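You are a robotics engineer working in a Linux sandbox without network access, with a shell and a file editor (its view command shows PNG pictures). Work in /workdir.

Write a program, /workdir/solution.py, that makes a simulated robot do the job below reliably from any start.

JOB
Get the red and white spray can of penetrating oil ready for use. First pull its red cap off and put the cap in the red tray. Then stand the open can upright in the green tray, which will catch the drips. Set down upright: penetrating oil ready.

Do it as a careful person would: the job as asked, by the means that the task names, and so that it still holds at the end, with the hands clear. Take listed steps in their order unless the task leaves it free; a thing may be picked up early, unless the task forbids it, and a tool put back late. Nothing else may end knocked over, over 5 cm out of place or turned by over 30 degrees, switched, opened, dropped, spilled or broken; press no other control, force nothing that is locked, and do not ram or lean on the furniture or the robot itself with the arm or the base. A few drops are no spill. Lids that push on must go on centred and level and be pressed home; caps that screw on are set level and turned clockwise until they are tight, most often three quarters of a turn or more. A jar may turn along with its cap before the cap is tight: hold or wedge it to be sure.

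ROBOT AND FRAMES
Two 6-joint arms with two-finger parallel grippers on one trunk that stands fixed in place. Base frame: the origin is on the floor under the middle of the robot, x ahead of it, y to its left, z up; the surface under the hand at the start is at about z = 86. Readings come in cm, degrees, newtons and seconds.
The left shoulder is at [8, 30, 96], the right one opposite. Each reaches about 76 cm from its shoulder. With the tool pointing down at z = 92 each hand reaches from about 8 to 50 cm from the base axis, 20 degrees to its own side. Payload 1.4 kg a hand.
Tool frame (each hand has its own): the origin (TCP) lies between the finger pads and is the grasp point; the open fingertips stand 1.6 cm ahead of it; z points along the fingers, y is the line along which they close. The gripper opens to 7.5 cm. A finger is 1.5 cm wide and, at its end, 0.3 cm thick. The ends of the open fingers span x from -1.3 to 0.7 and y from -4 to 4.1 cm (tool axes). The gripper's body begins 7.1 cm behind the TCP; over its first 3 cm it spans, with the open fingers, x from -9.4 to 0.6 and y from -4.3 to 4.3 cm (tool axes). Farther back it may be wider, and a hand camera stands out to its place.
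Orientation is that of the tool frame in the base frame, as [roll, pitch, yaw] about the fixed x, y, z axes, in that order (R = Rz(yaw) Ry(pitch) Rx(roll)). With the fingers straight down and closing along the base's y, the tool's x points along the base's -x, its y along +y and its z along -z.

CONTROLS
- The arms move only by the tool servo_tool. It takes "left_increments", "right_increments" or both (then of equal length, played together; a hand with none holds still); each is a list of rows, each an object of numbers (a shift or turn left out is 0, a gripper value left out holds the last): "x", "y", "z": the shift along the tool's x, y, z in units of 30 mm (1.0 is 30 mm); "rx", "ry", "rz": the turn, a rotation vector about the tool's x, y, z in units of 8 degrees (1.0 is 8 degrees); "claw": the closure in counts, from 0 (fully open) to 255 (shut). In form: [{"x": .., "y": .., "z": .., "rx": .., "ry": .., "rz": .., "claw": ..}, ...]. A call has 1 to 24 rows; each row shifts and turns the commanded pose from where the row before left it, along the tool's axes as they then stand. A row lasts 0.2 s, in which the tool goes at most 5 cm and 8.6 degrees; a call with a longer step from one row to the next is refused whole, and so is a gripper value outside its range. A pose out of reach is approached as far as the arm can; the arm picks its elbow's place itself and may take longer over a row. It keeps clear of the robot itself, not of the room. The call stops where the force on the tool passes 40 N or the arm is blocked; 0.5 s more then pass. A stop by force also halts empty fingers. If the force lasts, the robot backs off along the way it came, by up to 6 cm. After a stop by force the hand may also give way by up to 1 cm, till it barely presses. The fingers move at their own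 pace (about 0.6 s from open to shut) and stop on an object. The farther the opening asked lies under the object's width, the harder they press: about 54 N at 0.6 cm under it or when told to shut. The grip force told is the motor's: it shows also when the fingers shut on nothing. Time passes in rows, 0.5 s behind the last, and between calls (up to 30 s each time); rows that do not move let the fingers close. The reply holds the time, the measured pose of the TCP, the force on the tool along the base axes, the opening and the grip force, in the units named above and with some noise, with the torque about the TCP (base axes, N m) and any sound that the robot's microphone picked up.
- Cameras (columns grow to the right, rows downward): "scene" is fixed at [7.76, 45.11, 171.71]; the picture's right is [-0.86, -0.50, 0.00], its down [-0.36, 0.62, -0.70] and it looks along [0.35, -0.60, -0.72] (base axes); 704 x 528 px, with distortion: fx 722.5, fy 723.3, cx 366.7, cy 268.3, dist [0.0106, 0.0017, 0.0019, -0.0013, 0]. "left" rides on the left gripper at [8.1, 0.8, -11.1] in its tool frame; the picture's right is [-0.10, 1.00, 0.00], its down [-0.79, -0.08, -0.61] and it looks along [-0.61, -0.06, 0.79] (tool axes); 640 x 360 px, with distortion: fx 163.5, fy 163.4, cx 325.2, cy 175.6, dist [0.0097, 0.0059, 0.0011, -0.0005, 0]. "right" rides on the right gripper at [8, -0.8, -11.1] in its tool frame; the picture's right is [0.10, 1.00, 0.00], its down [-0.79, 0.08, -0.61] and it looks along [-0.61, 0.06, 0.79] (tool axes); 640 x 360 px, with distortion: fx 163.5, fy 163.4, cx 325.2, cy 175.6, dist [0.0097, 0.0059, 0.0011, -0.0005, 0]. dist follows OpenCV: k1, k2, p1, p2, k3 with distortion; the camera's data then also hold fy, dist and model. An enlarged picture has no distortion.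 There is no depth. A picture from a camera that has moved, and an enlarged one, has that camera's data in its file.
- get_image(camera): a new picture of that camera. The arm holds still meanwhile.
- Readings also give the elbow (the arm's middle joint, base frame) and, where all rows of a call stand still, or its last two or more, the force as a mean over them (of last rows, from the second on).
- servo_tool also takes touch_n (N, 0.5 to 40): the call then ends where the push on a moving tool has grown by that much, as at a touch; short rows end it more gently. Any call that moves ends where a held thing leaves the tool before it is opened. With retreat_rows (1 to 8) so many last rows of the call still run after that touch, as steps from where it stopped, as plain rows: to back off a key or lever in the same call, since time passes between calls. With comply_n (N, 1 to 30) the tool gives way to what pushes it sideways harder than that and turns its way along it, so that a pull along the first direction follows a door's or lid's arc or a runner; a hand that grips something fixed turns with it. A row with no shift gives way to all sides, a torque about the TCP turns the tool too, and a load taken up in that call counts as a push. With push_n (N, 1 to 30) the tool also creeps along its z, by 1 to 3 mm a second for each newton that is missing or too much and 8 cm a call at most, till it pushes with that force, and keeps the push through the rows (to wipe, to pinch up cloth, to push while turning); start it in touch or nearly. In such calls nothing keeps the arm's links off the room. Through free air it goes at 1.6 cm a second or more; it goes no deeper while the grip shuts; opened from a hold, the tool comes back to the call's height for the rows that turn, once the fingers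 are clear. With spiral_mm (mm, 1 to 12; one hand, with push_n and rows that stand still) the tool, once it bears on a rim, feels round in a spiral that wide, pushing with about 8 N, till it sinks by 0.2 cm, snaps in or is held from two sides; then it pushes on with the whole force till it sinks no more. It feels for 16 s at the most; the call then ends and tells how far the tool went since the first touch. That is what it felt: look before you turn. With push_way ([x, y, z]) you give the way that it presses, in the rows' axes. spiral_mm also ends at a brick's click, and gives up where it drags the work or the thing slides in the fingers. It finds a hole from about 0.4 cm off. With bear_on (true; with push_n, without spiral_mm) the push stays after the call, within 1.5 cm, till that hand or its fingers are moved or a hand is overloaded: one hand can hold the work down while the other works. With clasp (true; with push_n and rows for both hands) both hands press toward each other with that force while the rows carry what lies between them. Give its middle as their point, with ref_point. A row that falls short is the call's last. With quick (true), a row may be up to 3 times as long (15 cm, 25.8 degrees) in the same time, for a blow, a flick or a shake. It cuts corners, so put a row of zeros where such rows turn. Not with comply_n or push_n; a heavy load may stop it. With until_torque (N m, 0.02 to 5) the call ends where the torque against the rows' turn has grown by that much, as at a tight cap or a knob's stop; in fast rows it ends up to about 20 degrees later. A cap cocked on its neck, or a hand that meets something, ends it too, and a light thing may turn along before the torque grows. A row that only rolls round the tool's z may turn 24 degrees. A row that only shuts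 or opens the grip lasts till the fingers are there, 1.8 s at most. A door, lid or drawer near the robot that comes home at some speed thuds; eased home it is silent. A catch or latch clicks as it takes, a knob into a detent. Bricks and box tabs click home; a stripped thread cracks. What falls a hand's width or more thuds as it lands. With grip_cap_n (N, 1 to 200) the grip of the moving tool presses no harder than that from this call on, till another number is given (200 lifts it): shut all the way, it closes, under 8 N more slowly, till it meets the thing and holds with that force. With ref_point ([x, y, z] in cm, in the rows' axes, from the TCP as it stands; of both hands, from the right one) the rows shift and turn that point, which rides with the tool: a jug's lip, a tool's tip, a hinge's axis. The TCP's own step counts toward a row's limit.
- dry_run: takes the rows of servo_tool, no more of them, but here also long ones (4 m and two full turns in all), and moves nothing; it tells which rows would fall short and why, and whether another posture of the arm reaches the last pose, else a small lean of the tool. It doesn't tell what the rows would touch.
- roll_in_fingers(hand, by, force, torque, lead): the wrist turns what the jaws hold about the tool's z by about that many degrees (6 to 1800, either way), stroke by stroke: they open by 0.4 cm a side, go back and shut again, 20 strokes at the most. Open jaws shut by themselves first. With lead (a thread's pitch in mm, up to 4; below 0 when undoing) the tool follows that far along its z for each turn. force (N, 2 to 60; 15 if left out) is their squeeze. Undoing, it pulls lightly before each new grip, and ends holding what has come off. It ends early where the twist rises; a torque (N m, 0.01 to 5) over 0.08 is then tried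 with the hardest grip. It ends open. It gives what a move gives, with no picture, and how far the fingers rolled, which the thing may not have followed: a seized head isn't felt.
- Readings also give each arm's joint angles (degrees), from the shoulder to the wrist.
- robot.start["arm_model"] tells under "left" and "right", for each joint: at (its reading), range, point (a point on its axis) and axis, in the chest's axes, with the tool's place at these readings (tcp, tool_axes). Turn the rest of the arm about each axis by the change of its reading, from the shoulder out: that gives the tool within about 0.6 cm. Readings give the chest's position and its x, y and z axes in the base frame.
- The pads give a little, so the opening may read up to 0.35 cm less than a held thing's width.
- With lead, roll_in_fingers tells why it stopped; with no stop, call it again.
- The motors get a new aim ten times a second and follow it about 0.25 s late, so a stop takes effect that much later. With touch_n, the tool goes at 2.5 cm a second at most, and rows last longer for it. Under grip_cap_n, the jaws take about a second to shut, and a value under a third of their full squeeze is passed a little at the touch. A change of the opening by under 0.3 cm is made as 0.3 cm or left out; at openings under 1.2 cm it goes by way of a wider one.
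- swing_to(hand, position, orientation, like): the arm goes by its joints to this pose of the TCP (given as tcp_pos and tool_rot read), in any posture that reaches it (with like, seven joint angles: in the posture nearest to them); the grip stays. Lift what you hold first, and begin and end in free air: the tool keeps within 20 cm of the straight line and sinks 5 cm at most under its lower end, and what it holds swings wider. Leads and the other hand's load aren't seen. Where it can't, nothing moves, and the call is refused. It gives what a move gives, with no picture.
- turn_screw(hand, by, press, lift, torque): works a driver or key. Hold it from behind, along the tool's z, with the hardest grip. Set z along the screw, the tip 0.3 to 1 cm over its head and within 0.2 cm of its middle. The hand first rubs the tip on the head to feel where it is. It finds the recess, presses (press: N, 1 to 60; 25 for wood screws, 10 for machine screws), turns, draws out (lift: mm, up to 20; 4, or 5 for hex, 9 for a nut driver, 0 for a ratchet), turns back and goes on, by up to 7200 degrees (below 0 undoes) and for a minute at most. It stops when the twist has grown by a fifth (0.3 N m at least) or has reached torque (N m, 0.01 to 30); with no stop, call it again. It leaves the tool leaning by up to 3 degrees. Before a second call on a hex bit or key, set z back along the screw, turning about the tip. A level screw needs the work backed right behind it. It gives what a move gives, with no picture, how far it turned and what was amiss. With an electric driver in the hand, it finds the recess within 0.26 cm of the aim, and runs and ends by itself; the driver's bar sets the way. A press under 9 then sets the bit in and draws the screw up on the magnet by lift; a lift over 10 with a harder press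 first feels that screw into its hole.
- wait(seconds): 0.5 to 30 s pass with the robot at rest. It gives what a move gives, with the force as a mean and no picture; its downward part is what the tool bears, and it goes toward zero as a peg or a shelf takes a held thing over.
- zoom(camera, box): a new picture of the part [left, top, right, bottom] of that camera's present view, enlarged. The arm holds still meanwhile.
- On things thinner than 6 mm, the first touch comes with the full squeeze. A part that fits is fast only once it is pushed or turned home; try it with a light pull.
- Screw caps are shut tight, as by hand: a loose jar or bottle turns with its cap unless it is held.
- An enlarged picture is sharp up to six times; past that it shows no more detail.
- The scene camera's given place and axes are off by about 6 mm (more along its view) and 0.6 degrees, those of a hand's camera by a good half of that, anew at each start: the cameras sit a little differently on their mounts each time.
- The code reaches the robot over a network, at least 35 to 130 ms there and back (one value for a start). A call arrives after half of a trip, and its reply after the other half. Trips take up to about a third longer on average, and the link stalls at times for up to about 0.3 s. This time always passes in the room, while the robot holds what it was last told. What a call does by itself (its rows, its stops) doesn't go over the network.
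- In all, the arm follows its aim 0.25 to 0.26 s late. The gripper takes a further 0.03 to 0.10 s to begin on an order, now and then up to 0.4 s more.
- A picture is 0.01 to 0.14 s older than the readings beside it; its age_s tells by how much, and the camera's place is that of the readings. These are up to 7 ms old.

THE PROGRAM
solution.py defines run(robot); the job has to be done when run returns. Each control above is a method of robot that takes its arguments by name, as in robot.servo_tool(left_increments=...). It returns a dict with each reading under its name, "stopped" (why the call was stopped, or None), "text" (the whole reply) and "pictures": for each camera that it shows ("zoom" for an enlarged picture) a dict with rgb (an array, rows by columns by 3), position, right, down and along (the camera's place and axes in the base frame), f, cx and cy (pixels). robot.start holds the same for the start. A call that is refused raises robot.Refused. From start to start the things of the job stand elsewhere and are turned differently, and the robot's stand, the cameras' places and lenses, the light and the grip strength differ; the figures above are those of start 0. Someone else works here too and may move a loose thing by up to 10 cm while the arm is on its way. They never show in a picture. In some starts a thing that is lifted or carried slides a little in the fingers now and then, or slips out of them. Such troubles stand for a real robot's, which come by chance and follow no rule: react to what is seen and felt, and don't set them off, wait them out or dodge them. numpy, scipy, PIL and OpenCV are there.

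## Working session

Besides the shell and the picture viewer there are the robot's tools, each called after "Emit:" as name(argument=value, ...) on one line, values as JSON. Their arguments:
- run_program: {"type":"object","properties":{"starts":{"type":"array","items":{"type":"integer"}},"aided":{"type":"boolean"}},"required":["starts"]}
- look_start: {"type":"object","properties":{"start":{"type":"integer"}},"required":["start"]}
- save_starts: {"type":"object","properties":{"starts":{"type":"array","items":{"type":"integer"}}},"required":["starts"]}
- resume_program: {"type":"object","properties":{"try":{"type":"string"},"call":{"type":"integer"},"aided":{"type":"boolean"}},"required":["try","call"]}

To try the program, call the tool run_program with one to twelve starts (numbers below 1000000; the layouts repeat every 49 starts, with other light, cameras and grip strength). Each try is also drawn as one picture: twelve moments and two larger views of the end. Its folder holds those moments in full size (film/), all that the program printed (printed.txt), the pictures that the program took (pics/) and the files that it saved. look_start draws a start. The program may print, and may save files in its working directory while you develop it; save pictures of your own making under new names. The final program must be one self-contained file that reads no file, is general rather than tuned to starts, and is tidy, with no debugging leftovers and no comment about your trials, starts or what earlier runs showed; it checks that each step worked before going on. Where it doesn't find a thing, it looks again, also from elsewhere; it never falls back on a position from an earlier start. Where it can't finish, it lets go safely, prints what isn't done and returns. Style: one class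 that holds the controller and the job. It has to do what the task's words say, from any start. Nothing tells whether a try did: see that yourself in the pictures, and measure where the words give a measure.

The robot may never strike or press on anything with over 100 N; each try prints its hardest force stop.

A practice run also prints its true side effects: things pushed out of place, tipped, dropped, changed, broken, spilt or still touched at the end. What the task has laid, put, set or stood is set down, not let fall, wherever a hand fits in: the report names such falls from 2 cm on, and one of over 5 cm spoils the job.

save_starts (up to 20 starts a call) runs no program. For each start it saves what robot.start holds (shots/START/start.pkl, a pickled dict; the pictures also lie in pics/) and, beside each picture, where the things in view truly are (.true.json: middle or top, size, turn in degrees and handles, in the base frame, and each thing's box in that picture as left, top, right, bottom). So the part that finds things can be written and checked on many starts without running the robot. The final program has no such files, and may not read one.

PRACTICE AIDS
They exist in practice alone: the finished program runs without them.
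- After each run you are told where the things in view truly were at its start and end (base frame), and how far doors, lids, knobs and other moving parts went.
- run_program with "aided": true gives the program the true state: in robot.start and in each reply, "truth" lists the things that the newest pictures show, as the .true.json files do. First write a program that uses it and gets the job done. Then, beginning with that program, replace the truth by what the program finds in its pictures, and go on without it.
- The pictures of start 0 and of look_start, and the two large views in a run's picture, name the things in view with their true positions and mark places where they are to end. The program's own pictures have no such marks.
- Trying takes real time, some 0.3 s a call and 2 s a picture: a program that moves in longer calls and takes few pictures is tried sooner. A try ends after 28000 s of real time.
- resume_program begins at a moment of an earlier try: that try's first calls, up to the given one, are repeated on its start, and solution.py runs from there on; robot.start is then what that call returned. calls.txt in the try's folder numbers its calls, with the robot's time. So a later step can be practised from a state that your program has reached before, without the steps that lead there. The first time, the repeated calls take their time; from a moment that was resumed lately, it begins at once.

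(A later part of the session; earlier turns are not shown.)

```bash
cd /workdir && cat src/20_vision.py
```

```text
    # ------------------------------------------------------------------ pictures

    @staticmethod
    def project(view, points):
        """Pixels and depths of points given in the base frame."""
        local = (points - view['eye']) @ view['axes']
        depth = np.maximum(local[..., 2], 1.0)
        return local[..., :2] / depth[..., None] * view['f'] + view['centre'], depth

    @staticmethod
    def sample(image, pixels):
        """Values of an image at these pixels, zero outside it."""
        where = np.moveaxis(pixels[..., ::-1], -1, 0)
        if image.ndim == 2:
            return ndimage.map_coordinates(image, where, order=1)
        return np.stack([ndimage.map_coordinates(image[..., i], where, order=1)
                         for i in range(image.shape[2])], -1)

    def make_view(self, picture, camera, about):
        """A picture without distortion, with colour maps judged against the bench near `about`."""
        rgb = picture['rgb']
        shown = np.ones(rgb.shape[:2], np.float32)
        f, cx, cy = picture['f'], picture['cx'], picture['cy']
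        if 'dist' in picture:
            lens = np.array([[f, 0, cx], [0, picture['fy'], cy], [0, 0, 1]])
            ideal = np.array([[f, 0, cx], [0, f, cy], [0, 0, 1]])
            rgb, shown = (cv2.undistort(image, lens, np.array(picture['dist'], float), None, ideal)
                          for image in (rgb, shown))
        axes = np.column_stack([picture['right'], picture['down'], picture['along']])
        rgb = cv2.GaussianBlur(rgb.astype(np.float32), (0, 0), 0.6)
        view = {'camera': camera, 'rgb': rgb, 'f': f, 'centre': np.array([cx, cy]), 'axes': axes,
                'eye': picture['position'] + axes @ self.mount[camera],
                'shown': ndimage.minimum_filter(shown, 5, mode='constant')}
        view['level'] = np.eye(3) if camera == 'scene' else self.level(camera, self.heading(camera))
        log = np.log(rgb + 8)
        tint = np.dstack([log[..., 1] - log[..., 0], log[..., 1] - log[..., 2], log[..., 1]])
        ground = self.grid(np.r_[about[:2], BENCH], 22, 1.0)
        seen = self.sample(tint, self.project(view, ground)[0])
        seen = seen[(seen[:, :2].sum(1) > 0.14) & (seen[:, 0] > 0.03) & (seen[:, 2] > 4.0)]
        if len(seen) > 100:
            self.bench_tint[camera] = np.median(seen, 0)
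        a, b, light = np.moveaxis(tint - self.bench_tint[camera], -1, 0)
        view['red'] = np.clip((-a - 0.45) / 0.25, 0, 1) * np.clip((0.45 - b) / 0.15, 0, 1)
        view['green'] = np.clip((np.minimum(a, b) - 0.05) / 0.1, 0, 1)
        for colour in TRAYS:                            # the trays bear white labels
            view[colour] = np.maximum(view[colour], ndimage.binary_fill_holes(view[colour] > 0.9))
        view['bench'] = np.clip(1.8 - np.hypot(a, b) / 0.08, 0, 1) * (light > -0.42)
        paler = (-a - b) / self.bench_tint[camera][:2].sum()
        view['label'] = np.clip((rgb[..., 0] - 70) / 30, 0, 1) * np.clip((paler - 0.35) / 0.2, 0, 1)
        view['metal'] = view['label']
        return view

    # ------------------------------------------------------------------ finding things

    @staticmethod
    def grid(centre, radius, step, heights=(0.0,)):
        """Points on a square grid within a radius of the centre, at these heights over it."""
        ticks = np.arange(-int(radius / step), int(radius / step) + 1) * step
        points = np.stack(np.meshgrid(ticks, ticks, heights), -1).reshape(-1, 3)
        return centre + points[np.hypot(points[:, 0], points[:, 1]) <= radius]

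    @staticmethod
    def ring(radius, height, angles):
        """Points on level circles round the z axis; the angles are in radians."""
        return np.stack(np.broadcast_arrays(radius * np.cos(angles), radius * np.sin(angles),
                                            height), -1).reshape(-1, 3)

    def round_probes(self, kind, eye_height):
        """Points on and around a can or cap, x toward the camera, with the colours to expect."""
        front = np.radians([-45, -15, 15, 45])
        flanks = np.radians([-90, 90])

        def rings(radius, heights, angles):
            return self.ring(radius, np.array(heights, float)[:, None], angles)

        probes = []
        if kind != 'open can':
            foot = SEAM if kind == 'can' else 0.0
            far = 0.0 if eye_height < foot + CAP_HEIGHT else np.pi
            above = rings(RADIUS, [foot + CAP_HEIGHT + 1.2], front + far)
            beside = rings(RADIUS + 1.2, foot + np.array([1, 2, 3, 4]), flanks)
            probes += [(rings(RADIUS, foot + np.array([0.9, 2.3, 3.7]), front), {'red': 1.0}),
                       (np.vstack([above, beside]), {'red': -0.7})]
        elif eye_height > CAN_TOP:
            dome = self.ring(2.3, 13.8, np.arange(8) * np.pi / 4)
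            around = np.vstack([rings(RADIUS + 1.2, [11, 13], flanks), rings(RADIUS, [16.5], front + np.pi)])
            probes += [(dome, {'label': 0.9, 'red': -0.5, 'bench': -0.9}), (around, {'label': -0.7})]
        if kind == 'cap':
            probes.append((rings(RADIUS + 1.5, [0.0], front), {'red': -0.5}))
        else:
            probes += [(rings(RADIUS, [7, 9.5, 11.8], front),
                        {'label': 0.7, 'red': -0.7, 'bench': -0.7}),
                       (rings(RADIUS, [np.mean(BAND)], front), {'red': 0.6, 'bench': -0.4}),
                       (rings(RADIUS + 1.2, [1, 3, 5], flanks), {'label': -0.3})]
        return probes

    def tray_probes(self, colour, yaw, toward_eye):
        """Points inside and just outside a tray's outline, with the colours to expect."""
        turn = self.yawed(yaw)
        ticks = np.linspace(-4.3, 4.3, 4)
        inside = np.stack(np.meshgrid(ticks, ticks, [0.3, 2.7]), -1).reshape(-1, 3) @ turn.T
        outside = []
        for quarter in range(4):
            wall = self.yawed(yaw + 90 * quarter)
            height = 0.0 if wall[:, 0] @ toward_eye > 0 else TRAY_RIM
            outside += [wall @ [6.8, along, height] for along in ticks]
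        return [(inside, {colour: 1.0, 'bench': -1.0}), (np.array(outside), {colour: -1.0})]

    def search(self, view, kind, about, radius):
        """Yields the three likeliest places of a thing's foot on a grid, as (score, place, yaw)."""
        distance = np.linalg.norm(about - view['eye'])
        heights = [0.0] if view['camera'] == 'scene' else np.linspace(-0.12, 0.12, 7) * distance
        places = self.grid(about, radius, 0.7 if radius < 20 else 1.0, heights)
        toward = (view['eye'] - places) * [1, 1, 0]
        toward /= np.linalg.norm(toward, axis=1, keepdims=True) + 1e-9
        if kind in TRAYS:
            frames = np.eye(3)[None]
            trials = [(yaw, self.tray_probes(kind, yaw, view['eye'] - about))
                      for yaw in range(0, 90, 18)]
        else:
            frames = np.stack([toward, np.cross(UP, toward), 0 * toward + UP], 1)
            trials = [(0, self.round_probes(kind, view['eye'][2] - about[2]))]
        scores = np.zeros((len(trials), len(places)))
        for score, (_, probes) in zip(scores, trials):
            for points, colours in probes:
                pixels = self.project(view, places[:, None] + points @ frames)[0]
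                expected = sum(weight * view[name] for name, weight in colours.items())
                score += self.sample(expected, pixels).mean(1)
            score /= sum(max(0, *colours.values()) for _, colours in probes)
        merit = scores - 0.3 * np.linalg.norm(places - about, axis=1) / radius
        for _ in range(3):
            trial, top = np.unravel_index(np.argmax(merit), merit.shape)
            yield scores[trial, top], places[top], trials[trial][0]
            merit[:, np.linalg.norm(places - places[top], axis=1) < 2.0] = -np.inf

    @staticmethod
    def silhouette(points, eye):
        """The closed outline of a convex cloud of points as seen from the eye."""
        ahead = points.mean(0) - eye
        ahead /= np.linalg.norm(ahead)
        across = np.linalg.svd(ahead[None])[2][1:]
        flat = (points - eye) @ across.T / ((points - eye) @ ahead)[:, None]
        order = cv2.convexHull(flat.astype(np.float32) * 1000, returnPoints=False).ravel()
        return points[np.r_[order, order[0]]]

    def outline(self, kind, eye):
        """A thing's visible edges in its own frame: a list of (polyline, inner point, colour)."""
        if kind in TRAYS:
            corners = [self.ring(0.5, np.array([[0.0], [TRAY_RIM]]), np.radians([0, 45, 90]) + i * np.pi / 2)
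                       + np.r_[(TRAY - 0.5) * sign, 0]
                       for i, sign in enumerate([(1, 1), (-1, 1), (-1, -1), (1, -1)])]
            return [(self.silhouette(np.vstack(corners), eye), UP * TRAY_RIM / 2, kind)]
        if kind == 'lying cap':
            ends = self.ring(RADIUS, np.array([[-0.5], [0.5]]) * CAP_HEIGHT, np.arange(36) * np.pi / 18)
            return [(self.silhouette(ends[:, ::-1] + UP * RADIUS, eye), UP * RADIUS, 'red')]
        facing = np.arctan2(eye[1], eye[0])
        spread = np.arccos(min(RADIUS / np.hypot(eye[0], eye[1]), 0.95))
        near = facing + spread * np.linspace(-0.8, 0.8, 13)

        def flanks(low, high, colour):
            return [(self.ring(RADIUS, np.array([low, high]), facing + sign * spread),
                     UP * (low + high) / 2, colour) for sign in (-1, 1)]

        def crest(profile, colour):
            shape = np.vstack([[RADIUS, 0.0], profile])
            round_ = facing + np.arange(36) * np.pi / 18
            rim = self.silhouette(self.ring(shape[:, :1], shape[:, 1:], round_), eye)[:-1]
            rim = np.roll(rim, -np.argmin(rim[:, 2]), 0)
            return rim[rim[:, 2] > 0], UP * (profile[0, 1] - 1.5), colour

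        edges = []
        if kind != 'open can':
            foot = SEAM if kind == 'can' else 0.0
            top = foot + CAP_HEIGHT
            edges += flanks(foot + 0.3, top - 0.7, 'red')
            edges += [crest([RADIUS, top] - np.array([[0, 0.6], [0.18, 0.18], [0.6, 0]]), 'red'),
                      (self.ring(RADIUS, foot, near), self.ring(2.5, top - 2, facing)[0], 'red')]
        elif eye[2] > CAN_TOP:
            edges.append(crest(DOME, 'metal'))
        if kind != 'cap':
            middle = self.ring(2.5, 3.0, facing)[0]
            edges += flanks(BAND[0] + 0.1, BAND[1], 'red') + flanks(BAND[1], SEAM - 0.5, 'label')
            edges.append((self.ring(RADIUS, BAND[0], near), middle, 'red'))
        return edges

    def edge_points(self, view, kind, place, turn, span):
        """Looks across the expected outline for the true one.

        Returns points of the outline in the thing's frame, the pixels at which they were found,
        the outward normals there, and how clear each edge is.
        """
        points, ahead, inner, colours = [], [], [], []
        for line, middle, colour in self.outline(kind, (view['eye'] - place) @ turn):
            run = np.r_[0, np.cumsum(np.linalg.norm(np.diff(line, axis=0), axis=1))]
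            at = np.arange(0.1, run[-1] - 0.05, 0.7 if colour == 'label' else min(0.35, run[-1] / 6))
            for store, shift in ((points, 0.0), (ahead, 0.05)):
                store.append(np.column_stack([np.interp(at + shift, run, c) for c in line.T]))
            inner += [middle] * len(at)
            colours += [colour] * len(at)
        points, colours = np.vstack(points), np.array(colours)
        pixels, depth = self.project(view, place + points @ turn.T)
        along = self.project(view, place + np.vstack(ahead) @ turn.T)[0] - pixels
        normals = along[:, ::-1] * [1, -1] / (np.linalg.norm(along, axis=1, keepdims=True) + 1e-9)
        outward = pixels - self.project(view, place + np.array(inner) @ turn.T)[0]
        normals *= np.sign((normals * outward).sum(1))[:, None]
        blur = 6                                        # half pixels on each side of an edge
        reach = int(2 * span * view['f'] / np.median(depth)) + 2
        offsets = np.arange(-reach - blur, reach + blur + 1) / 2
        lines = pixels[:, None] + offsets[:, None] * normals[:, None]
        member = np.zeros(lines.shape[:2])
        for colour in set(colours):
            member[colours == colour] = self.sample(view[colour], lines[colours == colour])
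        drop = -ndimage.correlate1d(member, np.sign(np.arange(-blur, blur + 1)) / blur, axis=1)
        drop[:, :blur] = drop[:, -blur:] = 0
        best = np.argmax(drop * (1 - 0.5 * (offsets / offsets[-1]) ** 2), 1)
        rows = np.arange(len(points))
        window = np.clip(best[:, None] + np.arange(-blur, blur + 1), 0, len(offsets) - 1)
        patch = lines[rows[:, None], window]
        shades = self.sample(view['rgb'], patch)
        shades = np.where(np.isin(colours, ('label', 'metal'))[:, None, None], shades,
                          shades - shades.mean(2, keepdims=True))
        first, last = shades[:, :2].mean(1), shades[:, -2:].mean(1)
        share = np.einsum('nkc,nc->nk', shades - last[:, None], first - last)
        share = np.clip(share / (((first - last) ** 2).sum(1)[:, None] + 1e-6), 0, 1)
        found = pixels + (offsets[best] + (share.sum(1) - blur - 0.5) / 2)[:, None] * normals
        shown = self.sample(view['shown'], patch).min(1) > 0.99
        trusted = shown & ((colours != 'label') | (span < 0.9))    # the print has edges of its own
        return points, found, normals, np.clip(drop[rows, best] * 2 - 0.5, 0, 1) * trusted

    def refine(self, view, thing, shift, tilt, yaw, spans):
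        """Fits a thing's pose to the edges in a picture, and notes the share of them that fit.

        `shift`, `tilt` and `yaw` tell how far the given pose may be off, `spans` how far to look
        for the edges in each round. The scene camera is too far off to tell a thing's height.
        """
        kind = thing['kind']
        rise = 0.01 if view['camera'] == 'scene' else shift
        yaw = yaw if kind in (*TRAYS, 'lying cap') else 0.01
        spread = np.r_[shift, shift, rise, np.radians([tilt, tilt, yaw])]
        state = np.zeros(6)

        def pose(x):
            return thing['place'] + x[:3], Rotation.from_rotvec(x[3:]).as_matrix() @ thing['turn']

        def misfit(x):
            place, turn = pose(x)
            return ((self.project(view, place + points @ turn.T)[0] - found) * normals).sum(1)

        for span in spans:
            points, found, normals, clear = self.edge_points(view, kind, *pose(state), span)
            per_cm = view['f'] / self.project(view, pose(state)[0])[1]
            noise = max(0.6, 0.2 * span * per_cm)
            for _ in range(5):
                error = misfit(state)
                slope = np.column_stack([(misfit(state + 1e-4 * e) - error) / 1e-4
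                                         for e in np.eye(6)])
                weight = 0.3 * clear / (1 + (error / noise) ** 2) ** 2 / noise ** 2
                state = state - np.linalg.solve(
                    slope.T @ (weight[:, None] * slope) + np.diag(spread ** -2.0),
                    slope.T @ (weight * error) + state / spread ** 2)
        fitting = (clear > 0.3) & (np.abs(misfit(state)) < max(1.2, 0.15 * per_cm))
        return dict(thing, place=pose(state)[0], turn=pose(state)[1], seen=fitting.mean())

    def locate(self, view, kind, about, radius):
        """Finds a thing within a radius of `about`; None if it isn't there."""
        tilt = 0.01 if view['camera'] == 'scene' else 3
        fits = []
        for score, place, yaw in self.search(view, kind, about, radius):
            guesses = [(kind, yaw)]
            if kind in TRAYS:
                guesses.append((kind, yaw + 90))
            if kind == 'cap':
                guesses += [('lying cap', axis) for axis in range(0, 180, 30)]
            for shape, angle in guesses:
                guess = {'kind': shape, 'place': place, 'turn': view['level'] @ self.yawed(angle)}
                fit = self.refine(view, guess, 3, tilt, 20, (1.5, 1.0, 0.6, 0.4))
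                fits.append(dict(fit, score=score, sure=score + fit['seen']))
        thing = max(fits, key=lambda fit: fit['sure'] - 0.3 * np.linalg.norm(fit['place'] - about) / radius)
        self.note(view, thing, thing['score'])  # DEBUG
        return thing if thing['score'] > 0.25 and thing['seen'] > 0.15 else None

    def follow(self, view, thing, shift, tilt):
        """Fits a thing again that should be close to where it was; None if it isn't there."""
        thing = self.refine(view, thing, shift, tilt, 4, (0.4 + shift, 0.5, 0.35))
        self.note(view, thing, None)  # DEBUG
        return thing if thing['seen'] > 0.15 else None

    def redness(self, view, thing, heights):
        """The greatest share of red round the near side of a can or cap at one of these heights.

        It is NaN if one of the heights is out of the picture.
        """
        eye = (view['eye'] - thing['place']) @ thing['turn']
        angles = np.arctan2(eye[1], eye[0]) + np.linspace(-1.0, 1.0, 21)
        points = self.ring(RADIUS, np.array(heights)[:, None], angles).reshape(len(heights), -1, 3)
        pixels = self.project(view, thing['place'] + points @ thing['turn'].T)[0]
        shown = self.sample(view['shown'], pixels) > 0.99
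        counts = np.where(shown.sum(1) > 6, shown.sum(1), np.nan)
        return np.max((self.sample(view['red'], pixels) * shown).sum(1) / counts)

    def shading(self, view, tray):
        """The brightness over the middle of a tray."""
        pixels = self.project(view, self.grid(tray['place'], 3.5, 0.25, [TRAY_RIM]))[0]
        return np.log(self.sample(view['rgb'], pixels).sum(1) + 20)
```

```bash
cd /workdir && cat src/25_calib.py src/30_plan.py
```

```text
    def mount_offset(self, view, tcp, tool):
        """How far a hand camera sits off its given place, judged by the open fingertips."""
        grey = view['rgb'].mean(2)
        rays, tips = [], []
        for sign in (1, -1):
            corners = tcp + (FINGER_END * [1, sign, 1]) @ tool.T
            tips.append(corners[0])
            pixels = self.project(view, corners)[0]
            pattern = np.full((50, 50), 200, np.uint8)
            for face, shade in (([0, 3, 4, 5], 110), ([0, 1, 2, 3], 30)):
                polygon = np.int32((pixels[face] - pixels[0] + [25, 14]) * 16)
                cv2.fillPoly(pattern, [polygon], shade, cv2.LINE_AA, 4)
            left, top = np.int32(pixels[0]) - [55, 44]
            fit = cv2.matchTemplate(grey[top:top + 110, left:left + 110], np.float32(pattern),
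                                    cv2.TM_CCOEFF_NORMED)
            if fit.max() < 0.8:
                return None
            row, column = np.unravel_index(np.argmax(fit), fit.shape)
            rays.append(([left + 25 + column, top + 14 + row] - view['centre']) / view['f'])
        system = np.vstack([np.column_stack([np.eye(2), -ray]) for ray in rays])
        local = (np.array(tips) - view['eye']) @ view['axes']
        wanted = (local[:, :2] - local[:, 2:] * rays).ravel()
        offset = np.linalg.lstsq(system, wanted, rcond=None)[0]
        misfit = np.abs(system @ offset - wanted).max()
        return offset if misfit < 0.12 and np.linalg.norm(offset) < 2.0 else None

    # ------------------------------------------------------------------ planning

    @staticmethod
    def slack(hand, position, tool):
        """Degrees left to the nearest joint limit at this pose; below zero it is out of reach."""
        upper, lower, link = 26.4, 25.23, 7.4
        x, y, z = np.moveaxis(tool, -1, 0)
        wrist = position - 16.64 * z - 4.38 * x - [6, 30 * SIDE[hand], 96]
        out = np.hypot(wrist[..., 0], wrist[..., 1])
        radial = wrist * [1, 1, 0] / out[..., None]
        swing = np.arcsin(np.clip((z * np.cross(UP, radial)).sum(-1), -1, 1))
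        dip = np.arctan2(-z[..., 2], (z * radial).sum(-1))
        u, v = out - 2 - link * np.cos(dip), wrist[..., 2] + link * np.sin(dip)
        bend = np.arccos(np.clip((u * u + v * v - upper ** 2 - lower ** 2) / (2 * upper * lower), -1, 1))
        shoulder = np.arctan2(u, v) - np.arctan2(lower * np.sin(bend), upper + lower * np.cos(bend))
        unrolled = -np.sin(dip)[..., None] * radial - np.cos(dip)[..., None] * UP
        roll = np.arctan2((y * unrolled).sum(-1), (x * unrolled).sum(-1))
        swing, dip, bend, shoulder, roll = np.degrees(np.broadcast_arrays(swing, dip, bend, shoulder, roll))
        return np.min([4 * (upper + lower - np.hypot(u, v)), 2 * (80 - abs(swing)), 118 - abs(roll),
                       88 - abs(dip + 76.2 - shoulder - bend), 156 - bend, shoulder + 88], 0)

    def tray_distance(self, points, colours=TRAYS):
        """How far points lie, seen from above, from the nearest of these trays."""
        distances = []
        for colour in colours:
            tray = self.known[colour]
            beyond = np.abs((points - tray['place']) @ tray['turn'])[..., :2] - TRAY.max()
            distances.append(np.linalg.norm(np.maximum(beyond, 0), axis=-1))
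        return np.min(distances, 0)

    def camera_room(self, position, tool, run_up=0.0):
        """The room between the trays and a hand's camera, which hangs under the level hand."""
        corner = position + tool @ CAMERA_CORNER
        back = tool[..., 2] * [1, 1, 0]
        beside = np.minimum(self.tray_distance(corner), self.tray_distance(corner - run_up * back))
        return np.maximum(beside - 1.8, 1.6 * (corner[..., 2] - BENCH - TRAY_RIM))

    def map_bench(self, view):
        """Maps how far each spot lies inside the bench's edge, and where it isn't seen to be free."""
        can, ticks = self.known['can']['place'], np.arange(-50.0, 51.0)
        ground = MIDDLE + np.stack(np.meshgrid(ticks, ticks, [0.0]), -1)[:, :, 0]
        bare = self.sample(view['bench'], self.project(view, ground)[0]) > 0.4
        hidden = self.tray_distance(ground) < 1.0
        sure = ndimage.binary_opening(bare, iterations=3) | (self.tray_distance(ground) == 0)
        top = np.zeros(bare.shape, np.uint8)
        cv2.fillConvexPoly(top, cv2.convexHull(np.int32(np.argwhere(sure)[:, ::-1])), 1)
        for height in np.arange(0, CAN_TOP + 1):
            sight = ground + (view['eye'] - ground) * height / (view['eye'][2] - BENCH)
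            hidden |= np.linalg.norm((sight - can)[..., :2], axis=-1) < RADIUS + 1
            if height <= TRAY_RIM:
                hidden |= self.tray_distance(sight) < 1.0
        doubtful = ndimage.binary_opening((top > 0) & ~bare & ~hidden, np.ones((2, 2)))
        self.inside_edge = ndimage.distance_transform_edt(top)
        self.clutter = ndimage.uniform_filter(doubtful.astype(float), 9)

    def on_map(self, layer, points):
        return self.sample(layer, (points - MIDDLE)[..., :2] + 50)

    def rate(self, hand, foot, headings, pitch, height):
        """How well a hand can take or leave a thing at this place from each of these headings."""
        tool, ahead = self.tool_axes(headings, pitch), self.forward(headings)
        grip = foot + UP * height
        slack = np.min([self.slack(hand, grip - back * ahead + up * UP, tool) + back / 2
                        for back, up in ((0, 0), (0, 5), (12, 5))], 0)
        room = self.camera_room(grip, tool, 4.0)
        if hand == 'left':
            can = self.known['can']['place'] - grip
            nearest = np.clip(ahead @ can, -30, -6)[:, None] * ahead
            room = np.minimum(room, np.linalg.norm((can - nearest)[:, :2], axis=1) - 9)
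        sight = np.min([self.tray_distance(foot - back * ahead) for back in (3, 6, 9)], 0)
        score = np.minimum(np.minimum(slack / 20, room / 3.5), 1) - np.interp(sight, [1, 3], [0.6, 0])
        return score - 0.3 * self.on_map(self.clutter, grip + tool @ CAMERA_CORNER)

    def best_heading(self, hand, foot, pitch, height, wish):
        """The best heading for a hand at this place, and its score; near `wish`, all else equal."""
        headings = -SIDE[hand] * np.arange(-50.0, 126.0, 5.0)
        scores = self.rate(hand, foot, headings, pitch, height) - 0.003 * np.abs(headings - wish)
        return headings[np.argmax(scores)], scores.max()

    def plan_pull(self, foot, pitch, height):
        """Where the can should stand, and how the hands should face, to pull the cap off."""
        spots = np.vstack([foot, self.grid(np.array([48.0, 4.0, foot[2]]), 22, 1.5)])
        shift = np.linalg.norm(spots - foot, axis=1)
        room = np.minimum(self.tray_distance(spots) - RADIUS, self.on_map(self.inside_edge, spots) - RADIUS)
        cost = 0.2 + 0.004 * shift + 0.6 * self.on_map(self.clutter, spots)
        room[0], cost[0] = np.inf, 0.0
        headings = np.arange(65.0, 121.0, 4.0)[:, None]
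        right = self.tool_axes(headings, pitch)
        grip = spots + UP * height
        comfort = np.minimum(self.slack('right', grip, right) / 15, room / 3.5)
        comfort = np.minimum(comfort, self.camera_room(grip, right) / 3.5)
        cost = cost + 0.3 * self.on_map(self.clutter, grip + right @ CAMERA_CORNER)
        best = {'score': -np.inf}
        for apart, left_pitch in ((180, 35), (180, 27), (170, 35), (170, 27), (160, 27)):
            left = self.tool_axes(headings - apart, left_pitch)
            cap = spots + UP * (SEAM + CAP_GRIP)
            slack = np.min([self.slack('left', cap + lift * UP - back * self.forward(headings - apart), left)
                            for back, lift in ((0, 0), (0, 6), (10, 4))], 0)
            score = np.minimum(np.minimum(comfort, slack / 15), 1) - cost
            score -= 0.02 * (180 - apart) + 0.005 * (35 - left_pitch)
            i, j = np.unravel_index(np.argmax(score), score.shape)
            if score[i, j] > best['score']:
                best = {'score': score[i, j], 'spot': spots[j], 'stay': j == 0, 'right': headings[i, 0],
                        'left': headings[i, 0] - apart, 'left pitch': left_pitch}
        return best
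```

```bash
cd /workdir && cat src/40_job.py src/90_dev.py
```

```text
    # ------------------------------------------------------------------ looking

    def look(self, camera, about=MIDDLE):
        picture = self.robot.get_image(camera=camera)['pictures'][camera]
        return self.make_view(picture, camera, about)

    def calibrate(self, hand):
        """Raises the hand and finds out from its fingertips where its camera really sits."""
        self.go(hand, self.pose(hand)[0] + 9 * UP)
        for heading, pitch in ((0.0, 15.0), (-25.0, 5.0), (20.0, 0.0)):
            self.go(hand, np.array([36.0, 30.0 * SIDE[hand], 112.0]),
                    self.tool_axes(heading * SIDE[hand], pitch))
            picture = self.robot.zoom(camera=hand, box=[205, 110, 445, 245])['pictures']['zoom']
            offset = self.mount_offset(self.make_view(picture, hand, MIDDLE), *self.pose(hand))
            self.log(f'mount {hand} {offset}')  # DEBUG
            if offset is not None:
                self.mount[hand] = offset
                break
        self.park(hand)

    def find(self, scene, kinds):
        """Searches the whole bench for things, with the hand cameras too if need be."""
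        found = {}
        for camera in ('scene', 'right', 'left'):
            missing = [kind for kind in kinds if kind not in found or found[kind]['sure'] < 1.1]
            if not missing:
                break
            view = scene
            if camera in SIDE:
                side = SIDE[camera]
                self.go(camera, np.array([29.0, 24.0 * side, 107.0]),
                        self.tool_axes(-35.0 * side, 50.0))
                view = self.look(camera)
                self.park(camera)
            for kind in missing:
                thing = self.locate(view, kind, MIDDLE, 45)
                sure = thing['score'] + thing['seen'] if thing else 0
                if sure > (found[kind]['sure'] + 0.3 if kind in found else 0):
                    found[kind] = dict(thing, view=view, sure=sure)
        return found

    def survey(self):
        """With the hands parked, finds all things anew and sees how far the job has got."""
        scene = self.look('scene')
        kind = 'can' if self.capped else 'open can'
        found = self.find(scene, (kind, *TRAYS))
        if len(found) < 3:
            raise RuntimeError('the can or a tray is not in sight')
        can = found.pop(kind)
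        self.known = dict(found, can=can)
        self.map_bench(scene)
        redness = self.redness(can['view'], can, SEAM + np.array([1.0, 2.5, 4.0]))
        self.capped = self.capped if np.isnan(redness) else redness > 0.4
        if self.capped or self.empty_tray is None:
            self.empty_tray = self.shading(scene, found['red'])
        self.cap_stowed = self.cap_stowed and self.red_tray_filled(scene)
        if not self.capped and not self.cap_stowed:
            cap = self.find(scene, ('cap',)).get('cap')
            if cap and cap['score'] > 0.55 and self.tray_distance(cap['place'], ('red',)) > 1:
                self.known['cap'] = cap
            else:
                self.cap_stowed = self.red_tray_filled(scene)
        offset = (can['place'] - found['green']['place']) @ found['green']['turn']
        self.can_stood = can['seen'] > 0.3 and (np.abs(offset[:2]) < TRAY - RADIUS + 0.7).all()
        self.log(f'survey capped {self.capped} stowed {self.cap_stowed} stood {self.can_stood} {offset}')  # DEBUG

    def red_tray_filled(self, scene):
        self.log(f'filled {np.std(self.shading(scene, self.known["red"]) - self.empty_tray):.2f}')  # DEBUG
        return np.std(self.shading(scene, self.known['red']) - self.empty_tray) > 0.13

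    def glance(self):
        """Brings the trays and the held can up to date, as far as the scene camera shows them."""
        scene = self.look('scene')
        for colour in TRAYS:
            before = self.known[colour]
            tray = self.locate(scene, colour, np.r_[before['place'][:2], BENCH], 14)
            if tray and tray['score'] > 0.45 and tray['seen'] > 0.35:
                moved = np.linalg.norm(tray['place'] - before['place']) > 0.8
                self.known[colour] = tray if moved or tray['seen'] > 0.75 else before
        if self.held['right']:
            foot = self.in_hand('right')['place']
            can = self.locate(scene, 'can' if self.capped else 'open can', foot - self.skew['right'], 6)
            if can and can['seen'] > 0.3:
                self.skew['right'] = foot - can['place']
            self.known['can']['place'] = foot - self.skew['right']
        return scene

    def in_hand(self, hand):
        """The thing in this hand, where the hand's readings have it."""
        position, tool = self.pose(hand)
        held = self.held[hand]
        return dict(held, place=position + tool @ held['place'], turn=tool @ held['turn'])

    def note_grip(self, hand, thing):
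        position, tool = self.pose(hand)
        self.held[hand] = dict(thing, place=(thing['place'] - position) @ tool,
                               turn=tool.T @ thing['turn'])

    def check_grip(self, hand):
        """Looks whether the load still sits well in the fingers, and notes how; returns the view."""
        if not self.gripping(hand):
            raise RuntimeError(f'the {hand} hand has lost its load')
        before = self.in_hand(hand)
        view = self.look(hand, before['place'])
        thing = self.follow(view, before, 0.6, 3)
        marks = [0.9, 1.2] if hand == 'right' else [1.5, 2.5]
        self.log(f'grip {hand}: ' + (f'red {self.redness(view, thing, marks):.2f} moved {(thing["place"] - before["place"]) @ self.yawed(self.heading(hand))}' if thing else 'none'))  # DEBUG
        if thing is None or self.redness(view, thing, marks) < 0.65:
            if hand == 'right':                         # the can may hang as low as the bench
                lowest = np.r_[before['place'][:2], BENCH + self.skew[hand][2]]
                self.note_grip(hand, dict(before, place=lowest))
            raise RuntimeError(f'the load has slid in the {hand} hand')
        if np.linalg.norm(thing['place'] - before['place']) > 0.4:
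            self.note_grip(hand, thing)
        return view

    # ------------------------------------------------------------------ taking and putting

    def take(self, hand, kind, place, heading, pitch, height, force):
        """Closes in on a standing thing, looking after each step, and shuts the fingers on it."""
        steep = max(pitch - 35, 0) / 25

        def goal(thing, back, up):
            tool = self.tool_axes(0.0, max(pitch, min(pitch + 1.8 * up, 25.0)))
            offset = [-back * (1 - 0.3 * steep) - SHORT, 0, height + up + 0.6 * steep * back]
            return thing['place'] + thing['turn'] @ offset, thing['turn'] @ tool

        expected = {'place': place, 'turn': self.level(hand, heading) @ self.yawed(heading)}
        self.travel(hand, *goal(expected, 13, 5.5))
        if hand == 'right':
            room = self.camera_room(*goal(expected, 0, 0), 4.0)
            self.glance()
            if self.camera_room(*goal(expected, 0, 0), 4.0) < min(room - 1, 1.5):
                raise RuntimeError('a tray has been moved into the way')
        thing = self.locate(self.look(hand, place), kind, place, 14)
        if thing is None or np.linalg.norm((thing['place'] - place)[:2]) > 4.5:
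            raise RuntimeError(f'the {kind} is not where it was')
        swing = heading
        if thing['kind'] == 'lying cap':                # it is taken along its axis
            swing = 180 * (thing['turn'][:, 0] @ self.forward(heading) < 0)
        thing['turn'] = thing['turn'] @ self.yawed(swing)
        if thing['turn'][:, 0] @ self.forward(heading) < 0.85:
            raise RuntimeError('the cap does not lie as it seemed to')
        for back, up, slop in ((7, 2.8, 1.5), (4, 0.5, 0.6), (2.2, 0, 0.3), (0.9, 0, 0.3), (0, 0, 0.4)):
            for _ in range(3):
                if not self.move(hand, *goal(thing, back, up), speed=6):
                    raise RuntimeError(f'the way to the {kind} is blocked')
                view = self.look(hand, thing['place'])
                thing = self.follow(view, thing, 0.25 + back / 12, 0.6 + back / 5)
                if thing is None or self.redness(view, thing, [0.9, 1.2, SEAM + 1.5]) < 0.45:
                    raise RuntimeError(f'the {kind} has been moved')
                error = (goal(thing, back, up)[0] - self.pose(hand)[0]) @ thing['turn']
                self.log(f'stage {back} error {error}')  # DEBUG
                if (np.abs(error) < slop + np.array([back / 3, 0, back / 4 + 0.15])).all():
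                    break
        self.aim[hand] = self.pose(hand)
        if not self.shut_hand(hand, force):
            raise RuntimeError(f'the fingers missed the {kind}')
        self.upright[hand] = thing['turn'][:, 2] @ self.yawed(self.heading(hand))
        self.skew[hand] = thing['place'] - np.r_[place[:2], BENCH]
        self.note_grip(hand, dict(thing, kind='open can' if kind == 'can' else thing['kind']))
        self.held[hand]['place'][1] = self.held[hand]['turn'][1, 2] * -height   # the fingers centre it

    def grip_pitch(self, hand):
        return np.degrees(np.arcsin(-self.held[hand]['turn'][2, 2]))

    def hold_at(self, hand, foot, heading, lean=0.0):
        """The tool's pose that has the held thing at this place, upright or leaning forward."""
        held = self.held[hand]
        tool = self.tool_axes(0.0, self.grip_pitch(hand))
        righting = Rotation.align_vectors([self.upright[hand]], [tool @ held['turn'][:, 2]])[0]
        facing = Rotation.from_euler('yz', [lean, heading], degrees=True)
        tool = (facing * righting).as_matrix() @ tool
        return foot - tool @ held['place'], tool

    def set_down(self, hand, foot, heading, lean=0.0):
        """Lowers the held thing till it stands, and makes sure that it isn't on a rim."""
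        for height in (2.0, 0.8):
            self.go(hand, *self.hold_at(hand, foot + height * UP, heading, lean), 0.6, speed=5)
        self.sink(hand, *self.hold_at(hand, foot, heading, lean))
        self.log(f'set down error {self.in_hand(hand)["place"] - foot}')  # DEBUG
        if self.in_hand(hand)['place'][2] > foot[2] + 1.6 or not self.gripping(hand):
            self.check_grip(hand)
            raise RuntimeError('the load came down on something')

    def carry_can(self, foot, heading):
        """Carries the can in short legs, clear of the trays' rims, to hover over a place."""
        skew = self.skew['right']
        start, facing = self.in_hand('right')['place'] - skew, self.heading('right')
        legs = int(max(np.linalg.norm((foot - start)[:2]) / 9, abs(heading - facing) / 25)) + 1
        for share in np.linspace(0, 1, legs + 1)[int(start[2] > BENCH + TRAY_RIM + 0.8):]:
            place = np.r_[(start + share * (foot - start))[:2], BENCH + HOVER] + skew
            self.go('right', *self.hold_at('right', place, facing + share * (heading - facing)),
                    0.8, speed=8)
            self.check_grip('right')

    def put_aside(self, hand):
        """Stands the load, by feel, on the nearest free spot of the bench."""
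        skew, heading = self.skew[hand], self.heading(hand)
        foot = self.in_hand(hand)['place'] - skew
        spots = self.grid(np.r_[foot[:2], BENCH], 20, 1.0)
        room = np.minimum(self.tray_distance(spots), self.on_map(self.inside_edge, spots) + 1) - RADIUS
        grips, tool = self.hold_at(hand, spots, heading)
        room = np.min([room, self.camera_room(grips, tool) + 1, self.slack(hand, grips, tool) / 5], 0)
        if hand == 'left':
            can = self.known['can']['place']
            away = (foot - can) * [1, 1, 0] - 2 * self.forward(heading)
            room = np.minimum(room, (spots - can) @ away / np.linalg.norm(away) - 11)
        distance = np.linalg.norm((spots - foot)[:, :2], axis=1)
        cost = distance + np.interp(room, [-9, 1, 3.5], [105, 4, 0]) + 20 * self.on_map(self.clutter, spots)
        spot = spots[np.argmin(cost)]
        if distance[np.argmin(cost)] > 1.5:
            for place in (foot, spot):
                place = np.r_[place[:2], max(foot[2], BENCH + HOVER)]
                self.go(hand, *self.hold_at(hand, place + skew, heading), 0.8, speed=8)
            self.go(hand, *self.hold_at(hand, spot + skew + 1.5 * UP, heading), speed=5)
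        self.sink(hand, *self.hold_at(hand, spot + skew, heading))

    def let_go(self):
        """Sets down what the hands hold and parks them."""
        for hand in SIDE:
            if self.held[hand] and self.gripping(hand) and (hand == 'right' or not self.capped):
                self.put_aside(hand)
            if self.pose(hand)[0][0] > 28 or self.now[hand + '_finger_gap'] < 7:
                self.withdraw(hand)
                self.park(hand)

    # ------------------------------------------------------------------ the job

    def hold_can(self):
        """Takes the can with the right hand and stands it where both hands reach it well."""
        foot = self.known['can']['place']
        options = []
        for pitch, height in CAN_GRIPS:
            plan = self.plan_pull(foot, pitch, height)
            heading, score = self.best_heading('right', foot, pitch, height, plan['right'])
            direct = self.rate('right', foot, np.array([plan['right']]), pitch, height)[0]
            if plan['stay'] and direct > 0.35:
                heading, score = plan['right'], direct + 0.4
            options.append((min(plan['score'], score) + 0.2 * score - 0.04 * pitch,
                            heading, pitch, height))
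        _, heading, pitch, height = max(options)
        self.take('right', 'can', foot, heading, pitch, height, FIRM)
        self.glance()
        plan = self.plan_pull(self.known['can']['place'], pitch, height)
        self.log(f'plan {pitch} {height} pick {heading} ' + ' '.join(f'{k} {np.round(v * 1.0, 2)}' for k, v in plan.items()))  # DEBUG
        if not plan['stay'] or abs(heading - plan['right']) > 7:
            self.carry_can(plan['spot'], plan['right'])
            self.set_down('right', plan['spot'] + self.skew['right'], plan['right'])
            self.check_grip('right')
            self.glance()
        return plan['left'], plan['left pitch']

    def pull_cap(self, heading, pitch):
        """Pulls the cap straight up, harder step by step, and holds the can down to match."""
        stand = self.pose('right')
        for _ in range(3):
            self.strain('right', stand, -1.0)
        self.take('left', 'can', self.known['can']['place'], heading, pitch, SEAM + CAP_GRIP, MEDIUM)
        can, grip = self.in_hand('left'), self.pose('left')
        self.note_grip('left', dict(can, kind='cap', place=can['place'] + SEAM * can['turn'][:, 2]))
        for step in range(20):
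            if step == 9:
                self.shut_hand('left', FIRM)
            if self.now['right_contact_force'][2] + self.now['left_contact_force'][2] < 4:
                self.strain('right', stand, -1.3)
            self.strain('left', grip, 1.0)
            can_rise = max(self.pose('right')[0][2] - stand[0][2], 0)
            if self.pose('left')[0][2] - grip[0][2] - can_rise > 1.8:
                break
        else:
            raise RuntimeError('the cap did not come off')
        self.log(f'pulled in {step + 1} steps')  # DEBUG
        self.capped = False
        self.go('left', grip[0] + 5.5 * UP, grip[1], 0.8, speed=5)
        self.shut_hand('left', LIGHT)
        self.relax('right')
        self.check_grip('left')
        self.go('left', grip[0] + 5.5 * UP - 10 * self.forward(heading), grip[1], speed=8)

    def fetch_cap(self):
        """Takes the loose cap from the bench with the left hand."""
        cap = self.known.get('cap')
        if cap is None:
            raise RuntimeError('the cap is not in sight')
        headings = np.arange(-150.0, 100.0, 5.0)
        if cap['kind'] == 'lying cap':
            axis = np.degrees(np.arctan2(cap['turn'][1, 0], cap['turn'][0, 0]))
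            headings = (axis + np.array([0.0, 180.0]) + 180) % 360 - 180
        across = self.forward(headings + 90)
        room = np.minimum(*(self.tray_distance(cap['place'] + side * across) for side in (-4.2, 4.2)))
        scores = {pitch: np.minimum(self.rate('left', cap['place'], headings, pitch, CAP_GRIP), room)
                  - 0.001 * np.abs(headings + 40) - 0.005 * pitch for pitch in (42.0, 55.0, 68.0)}
        pitch = max(scores, key=lambda option: scores[option].max())
        self.log(f'fetch {cap["kind"]} pitch {pitch} heading {headings[np.argmax(scores[pitch])]} score {scores[pitch].max():.2f}')  # DEBUG
        self.take('left', 'cap', cap['place'], headings[np.argmax(scores[pitch])], pitch, CAP_GRIP, LIGHT)
        self.go('left', self.pose('left')[0] + 6 * UP, speed=6)
        self.check_grip('left')

    def stow_cap(self):
        """Sets the cap down in the red tray."""
        self.glance()
        tray = self.known['red']
        pitch = np.clip(self.grip_pitch('left'), 32, 40)
        lean = pitch - self.grip_pitch('left')
        hover = HOVER + RADIUS * abs(np.sin(np.radians(lean)))
        heading, score = self.best_heading('left', tray['place'], pitch, CAP_GRIP, self.heading('left'))
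        self.log(f'put left {score:.2f} at {heading}')  # DEBUG
        before = tray['place'] + (hover + 0.8) * UP - 5 * self.forward(heading)
        self.travel('left', *self.hold_at('left', before, heading, lean))
        tray = self.locate(self.check_grip('left'), 'red', tray['place'], 14)
        if tray is None:
            raise RuntimeError('the red tray is not in sight')
        self.upright['left'] = tray['turn'][:, 2] @ self.yawed(heading)
        self.go('left', *self.hold_at('left', tray['place'] + hover * UP, heading, lean), speed=6)
        tray = self.follow(self.check_grip('left'), tray, 0.5, 1.5)
        if tray is None:
            raise RuntimeError('the red tray has been moved')
        self.set_down('left', tray['place'] + (TRAY_FLOOR + hover - HOVER) * UP, heading, lean)
        self.withdraw('left')
        self.park('left')
        self.cap_stowed = self.red_tray_filled(self.glance())
        if not self.cap_stowed:
            raise RuntimeError('the cap is not in the red tray')

    def fetch_can(self):
        """Takes the open can with the right hand."""
        foot = self.known['can']['place']
        options = []
        for pitch, height in CAN_GRIPS:
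            heading, score = self.best_heading('right', foot, pitch, height, 40)
            options.append((score - 0.05 * pitch, heading, pitch, height))
        self.take('right', 'open can', foot, *max(options)[1:], FIRM)
        self.glance()

    def stand_can(self):
        """Centres the can over the green tray, as the scene camera sees both, and sets it down."""
        grip = self.grip_pitch('right'), np.linalg.norm(self.held['right']['place'])
        for _ in range(5):
            tray = self.known['green']['place']
            heading, score = self.best_heading('right', tray, *grip, self.heading('right'))
            self.log(f'put right {score:.2f} at {heading}')  # DEBUG
            self.carry_can(tray, heading)
            self.glance()
            tray = self.known['green']['place']
            if np.linalg.norm((tray - self.known['can']['place'])[:2]) < 0.7:
                break
        else:
            raise RuntimeError('the can does not get over the green tray')
        self.set_down('right', np.r_[tray[:2], BENCH + TRAY_FLOOR] + self.skew['right'], heading)
        self.withdraw('right')
        self.park('right')

    def work(self):
        """Does the steps that the last survey showed to be still open."""
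        if not self.cap_stowed:
            if self.capped:
                self.pull_cap(*self.hold_can())
            else:
                self.fetch_cap()
            self.stow_cap()
        if not self.can_stood:
            if not self.held['right']:
                self.fetch_can()
            self.stand_can()

    def run(self):
        for hand in SIDE:
            self.calibrate(hand)
        for attempts_left in range(ATTEMPTS, -1, -1):
            try:
                self.let_go()
                self.survey()
                if self.cap_stowed and self.can_stood or not attempts_left:
                    break
                self.work()
            except (RuntimeError, self.robot.Refused) as setback:
                print(f'Setback: {setback}.')
                self.log(f'SETBACK {setback}')  # DEBUG
        undone = [text for text, done in (('the cap is still on the can', not self.capped),
                                          ('the cap is not in the red tray', self.cap_stowed),
                                          ('the can does not stand in the green tray', self.can_stood))
                  if not done]
        print(f'Not done: {"; ".join(undone)}.' if undone else 'Penetrating oil ready.')


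def run(robot):
    OilCanJob(robot).run()


import pickle, traceback
np.set_printoptions(precision=2, suppress=True, linewidth=200)


class Dev(OilCanJob):
    def __init__(self, robot):
        super().__init__(robot)
        self.pics, self.lines = [], []
        self.calls = 0

    def log(self, text):
        self.lines.append(f'{self.now["time"]:6.1f} {text}')

    def note(self, view, thing, score):
        kind, place, turn, seen = thing['kind'], thing['place'], thing['turn'], thing['seen']
        entry = self.pics[view['index']]
        entry['fits'].append((kind, {'place': place, 'turn': turn, 'seen': seen, 'score': score}))
        name = {'can': 'penetrating oil can', 'open can': 'penetrating oil can', 'cap': 'lid', 'lying cap': 'lid', 'red': 'red reject tray', 'green': 'green pass tray'}[kind]
        true = [t for t in entry['truth'] or [] if t['name'] == name]
        err = place - (np.array(true[0]['centre']) - [0, 0, true[0]['size'][2] / 2]) if true else ''
        err = f'{err} tilt {true[0].get("tilt")}' if true and true[0].get('tilt') else err
        self.log(f'  #{view["index"]} {view["camera"]} {kind} {place} up {np.degrees(turn[:2, 2]).round(1)} seen {seen:.2f} score {score if score is None else round(score, 2)} err {err}')

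    def make_view(self, picture, camera, about):
        view = super().make_view(picture, camera, about)
        view['index'] = len(self.pics)
        self.pics.append(dict(pic=picture, cam=camera, tag=f'{self.now["time"]:.0f}s', truth=self.robot.truth, mount=self.mount[camera], about=about, fits=[],
                              read={k: v for k, v in self.now.items() if k not in ('pictures', 'truth')}))
        return view

    def send(self, hand, rows, **options):
        result = super().send(hand, rows, **options)
        L = self.now
        extra = [l for l in L['text'].split('\n') if l and not l.startswith(('time', 'left_', 'right_', 'chest', 'left joints', 'right joints'))]
        p, R = self.pose(hand)
        aim = getattr(self, 'wanted', None); self.wanted = None
        lead = f'L{self.aim[hand][0] - p} ' if self.held[hand] else ''
        self.log(f'c{self.robot.count} {hand[0]} {p} h{self.heading(hand):.0f} p{-np.degrees(np.arcsin(R[2, 2])):.0f} r{np.degrees(np.arcsin(R[2, 1])):.0f} ' + (f'e{p - aim} ' if aim is not None else '')
                 + lead + f'F{np.array(L[hand + "_contact_force"]).round(0)} gap {L[hand + "_finger_gap"]} g{L[hand + "_grasp_force"]:.0f} {options.get("push_n", "")} {str(extra)[:260] if extra else ""}')
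        return result

    def move(self, hand, position, *a, **k):
        self.wanted = position
        return super().move(hand, position, *a, **k)


class Spy:
    def __init__(self, robot):
        self.inner, self.truth, self.count = robot, None, 0

    def __getattr__(self, name):
        value = getattr(self.inner, name)
        if name in ('start', 'Refused'):
            return value

        def call(**k):
            reply = value(**k)
            self.count += 1
            self.truth = reply.get('truth')
            return reply
        return call


def run(robot):
    job = Dev(Spy(robot))
    try:
        job.run()
    except Exception:
        job.log(traceback.format_exc()); print("CRASH", traceback.format_exc()[-200:])
    pickle.dump(job.pics, open('log.pkl', 'wb'))
    open('log.txt', 'w').write('\n'.join(job.lines) + '\n')
```

```bash
cd /workdir && cat sm.py ed.py && ls runs | tail -40 && grep -n "set down error" runs/019_*/log.txt runs/017_*/log.txt
```

```text
# sm.py RUNPREFIX : one-line summaries
import sys,glob,re,pickle,numpy as np
for d in sorted(glob.glob(f'runs/{sys.argv[1]}_*'),key=lambda d:int(d.split('start')[1])):
    try: L=open(d+'/log.txt').read().split('\n')
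    except: print(d,'no log'); continue
    g=lambda p:[m.group(1) for l in L for m in [re.search(p,l)] if m]
    print(d[5:], 't',L[-2][:6].strip(),'steps',g(r'pulled in (\d+)'),'sd',g(r'set down error (.*)'),'fill',g(r'filled (.*)'),'fin',g(r'survey.*(\[.*)')[-1:], 'reach',len(g('(out of reach)')),'over',len(g('(travel over)')),g('SETBACK (.*)') or '')
def sub(p,*pairs):
    s=open(p).read()
    for a,b in pairs:
        assert s.count(a)==1,(p,a,s.count(a))
        s=s.replace(a,b)
    open(p,'w').write(s)
010_start3
010_start4
010_start5
010_start6
010_start7
010_start8
011_start22
012_start4
013_start7
014_start11
014_start12
014_start14
014_start22
014_start3
014_start33
014_start5
014_start9
015_start22
016_start22
017_start11
017_start12
017_start14
017_start2
017_start3
017_start33
017_start5
017_start9
018_start14
019_start13
019_start15
019_start16
019_start17
019_start19
019_start20
019_start21
019_start23
019_start24
019_start25
019_start26
019_start27
runs/019_start13/log.txt:58:  50.5 set down error [ 0.01  0.4  -0.2 ]
runs/019_start13/log.txt:122: 100.6 set down error [ 0.81 -0.27  0.21]
runs/019_start13/log.txt:160: 132.4 set down error [ 0.43  0.38 -0.33]
runs/019_start15/log.txt:56:  49.1 set down error [ 0.18  0.34 -0.1 ]
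runs/019_start15/log.txt:113:  92.3 set down error [ 0.65 -0.62  0.52]
runs/019_start15/log.txt:157: 129.1 set down error [ 0.67  0.14 -0.31]
runs/019_start16/log.txt:96:  76.5 set down error [ 0.39  0.16 -0.23]
runs/019_start16/log.txt:149: 115.2 set down error [ 0.51 -0.42  0.45]
runs/019_start16/log.txt:194: 148.7 set down error [ 0.94  0.11 -0.1 ]
runs/019_start17/log.txt:97:  79.1 set down error [ 0.35  0.44 -0.09]
runs/019_start17/log.txt:154: 123.7 set down error [ 0.83 -0.48  2.01]
runs/019_start19/log.txt:57:  48.2 set down error [0.08 0.37 0.27]
runs/019_start19/log.txt:113:  92.5 set down error [ 0.84 -0.31  0.15]
runs/019_start19/log.txt:153: 126.5 set down error [0.49 0.16 0.04]
runs/019_start20/log.txt:101:  85.2 set down error [ 0.12  0.1  -0.28]
runs/019_start20/log.txt:159: 131.3 set down error [ 0.48 -0.29 -1.44]
runs/019_start20/log.txt:203: 166.6 set down error [ 0.44  0.25 -0.22]
runs/019_start21/log.txt:108:  92.6 set down error [0.12 0.34 0.35]
runs/019_start21/log.txt:168: 141.7 set down error [ 0.63 -0.2   1.54]
runs/019_start21/log.txt:215: 178.9 set down error [0.49 0.54 0.  ]
runs/019_start23/log.txt:115:  93.8 set down error [ 0.43  0.5  -0.32]
runs/019_start23/log.txt:176: 142.9 set down error [ 0.62 -0.58  0.38]
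runs/019_start23/log.txt:213: 176.6 set down error [ 0.9   0.21 -0.1 ]
runs/019_start24/log.txt:51:  44.3 set down error [0.27 0.47 0.56]
runs/019_start24/log.txt:107:  87.0 set down error [ 0.2  -0.28 -0.12]
runs/019_start24/log.txt:153: 120.3 set down error [0.61 0.31 0.39]
runs/019_start25/log.txt:55:  46.6 set down error [0.19 0.42 0.33]
runs/019_start25/log.txt:115:  91.2 set down error [ 0.58 -0.52  0.28]
runs/019_start25/log.txt:160: 123.2 set down error [ 0.67  0.15 -0.04]
runs/019_start26/log.txt:63:  52.9 set down error [ 0.76  0.45 -0.22]
runs/019_start26/log.txt:127: 101.1 set down error [ 0.22 -0.53  0.08]
runs/019_start26/log.txt:170: 135.5 set down error [ 0.82 -0.06 -0.1 ]
runs/019_start27/log.txt:57:  46.9 set down error [0.42 0.31 0.96]
runs/019_start27/log.txt:113:  89.9 set down error [ 0.76 -0.49  0.46]
runs/019_start27/log.txt:149: 119.8 set down error [0.83 0.37 0.56]
runs/017_start11/log.txt:58:  48.8 set down error [0.26 0.57 0.85]
runs/017_start11/log.txt:115:  90.5 set down error [ 0.92 -0.42  0.44]
runs/017_start11/log.txt:157: 121.6 set down error [1.25 0.54 0.19]
runs/017_start12/log.txt:65:  56.1 set down error [0.37 0.51 0.25]
runs/017_start12/log.txt:123: 101.7 set down error [ 0.99 -0.1   0.68]
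runs/017_start12/log.txt:159: 132.3 set down error [ 0.46  0.25 -0.12]
runs/017_start14/log.txt:104:  88.6 set down error [ 0.6   0.2  -0.36]
runs/017_start14/log.txt:269: 239.6 set down error [ 0.08  0.23 -0.24]
runs/017_start2/log.txt:108:  87.1 set down error [ 0.57 -0.01 -0.19]
runs/017_start2/log.txt:172: 138.7 set down error [ 0.9  -0.22  0.07]
runs/017_start2/log.txt:216: 171.4 set down error [ 1.19  0.12 -0.06]
runs/017_start3/log.txt:147: 117.5 set down error [0.05 0.36 0.95]
runs/017_start3/log.txt:201: 156.8 set down error [ 0.65 -0.52  0.27]
runs/017_start3/log.txt:236: 184.8 set down error [0.53 0.6  0.37]
runs/017_start33/log.txt:56:  53.6 set down error [ 0.09  0.46 -0.05]
runs/017_start33/log.txt:111:  94.5 set down error [ 0.92 -0.18  0.16]
runs/017_start33/log.txt:154: 129.6 set down error [ 0.9   0.18 -0.05]
runs/017_start5/log.txt:54:  45.8 set down error [-0.14  0.38 -0.12]
runs/017_start5/log.txt:112:  87.4 set down error [ 0.98 -0.16  1.  ]
runs/017_start5/log.txt:192: 154.4 set down error [ 1.53  0.75 -0.16]
runs/017_start9/log.txt:92:  77.0 set down error [0.14 0.53 0.22]
runs/017_start9/log.txt:151: 121.5 set down error [ 1.42 -0.53  0.57]
runs/017_start9/log.txt:200: 156.1 set down error [ 0.46  0.14 -0.24]
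```

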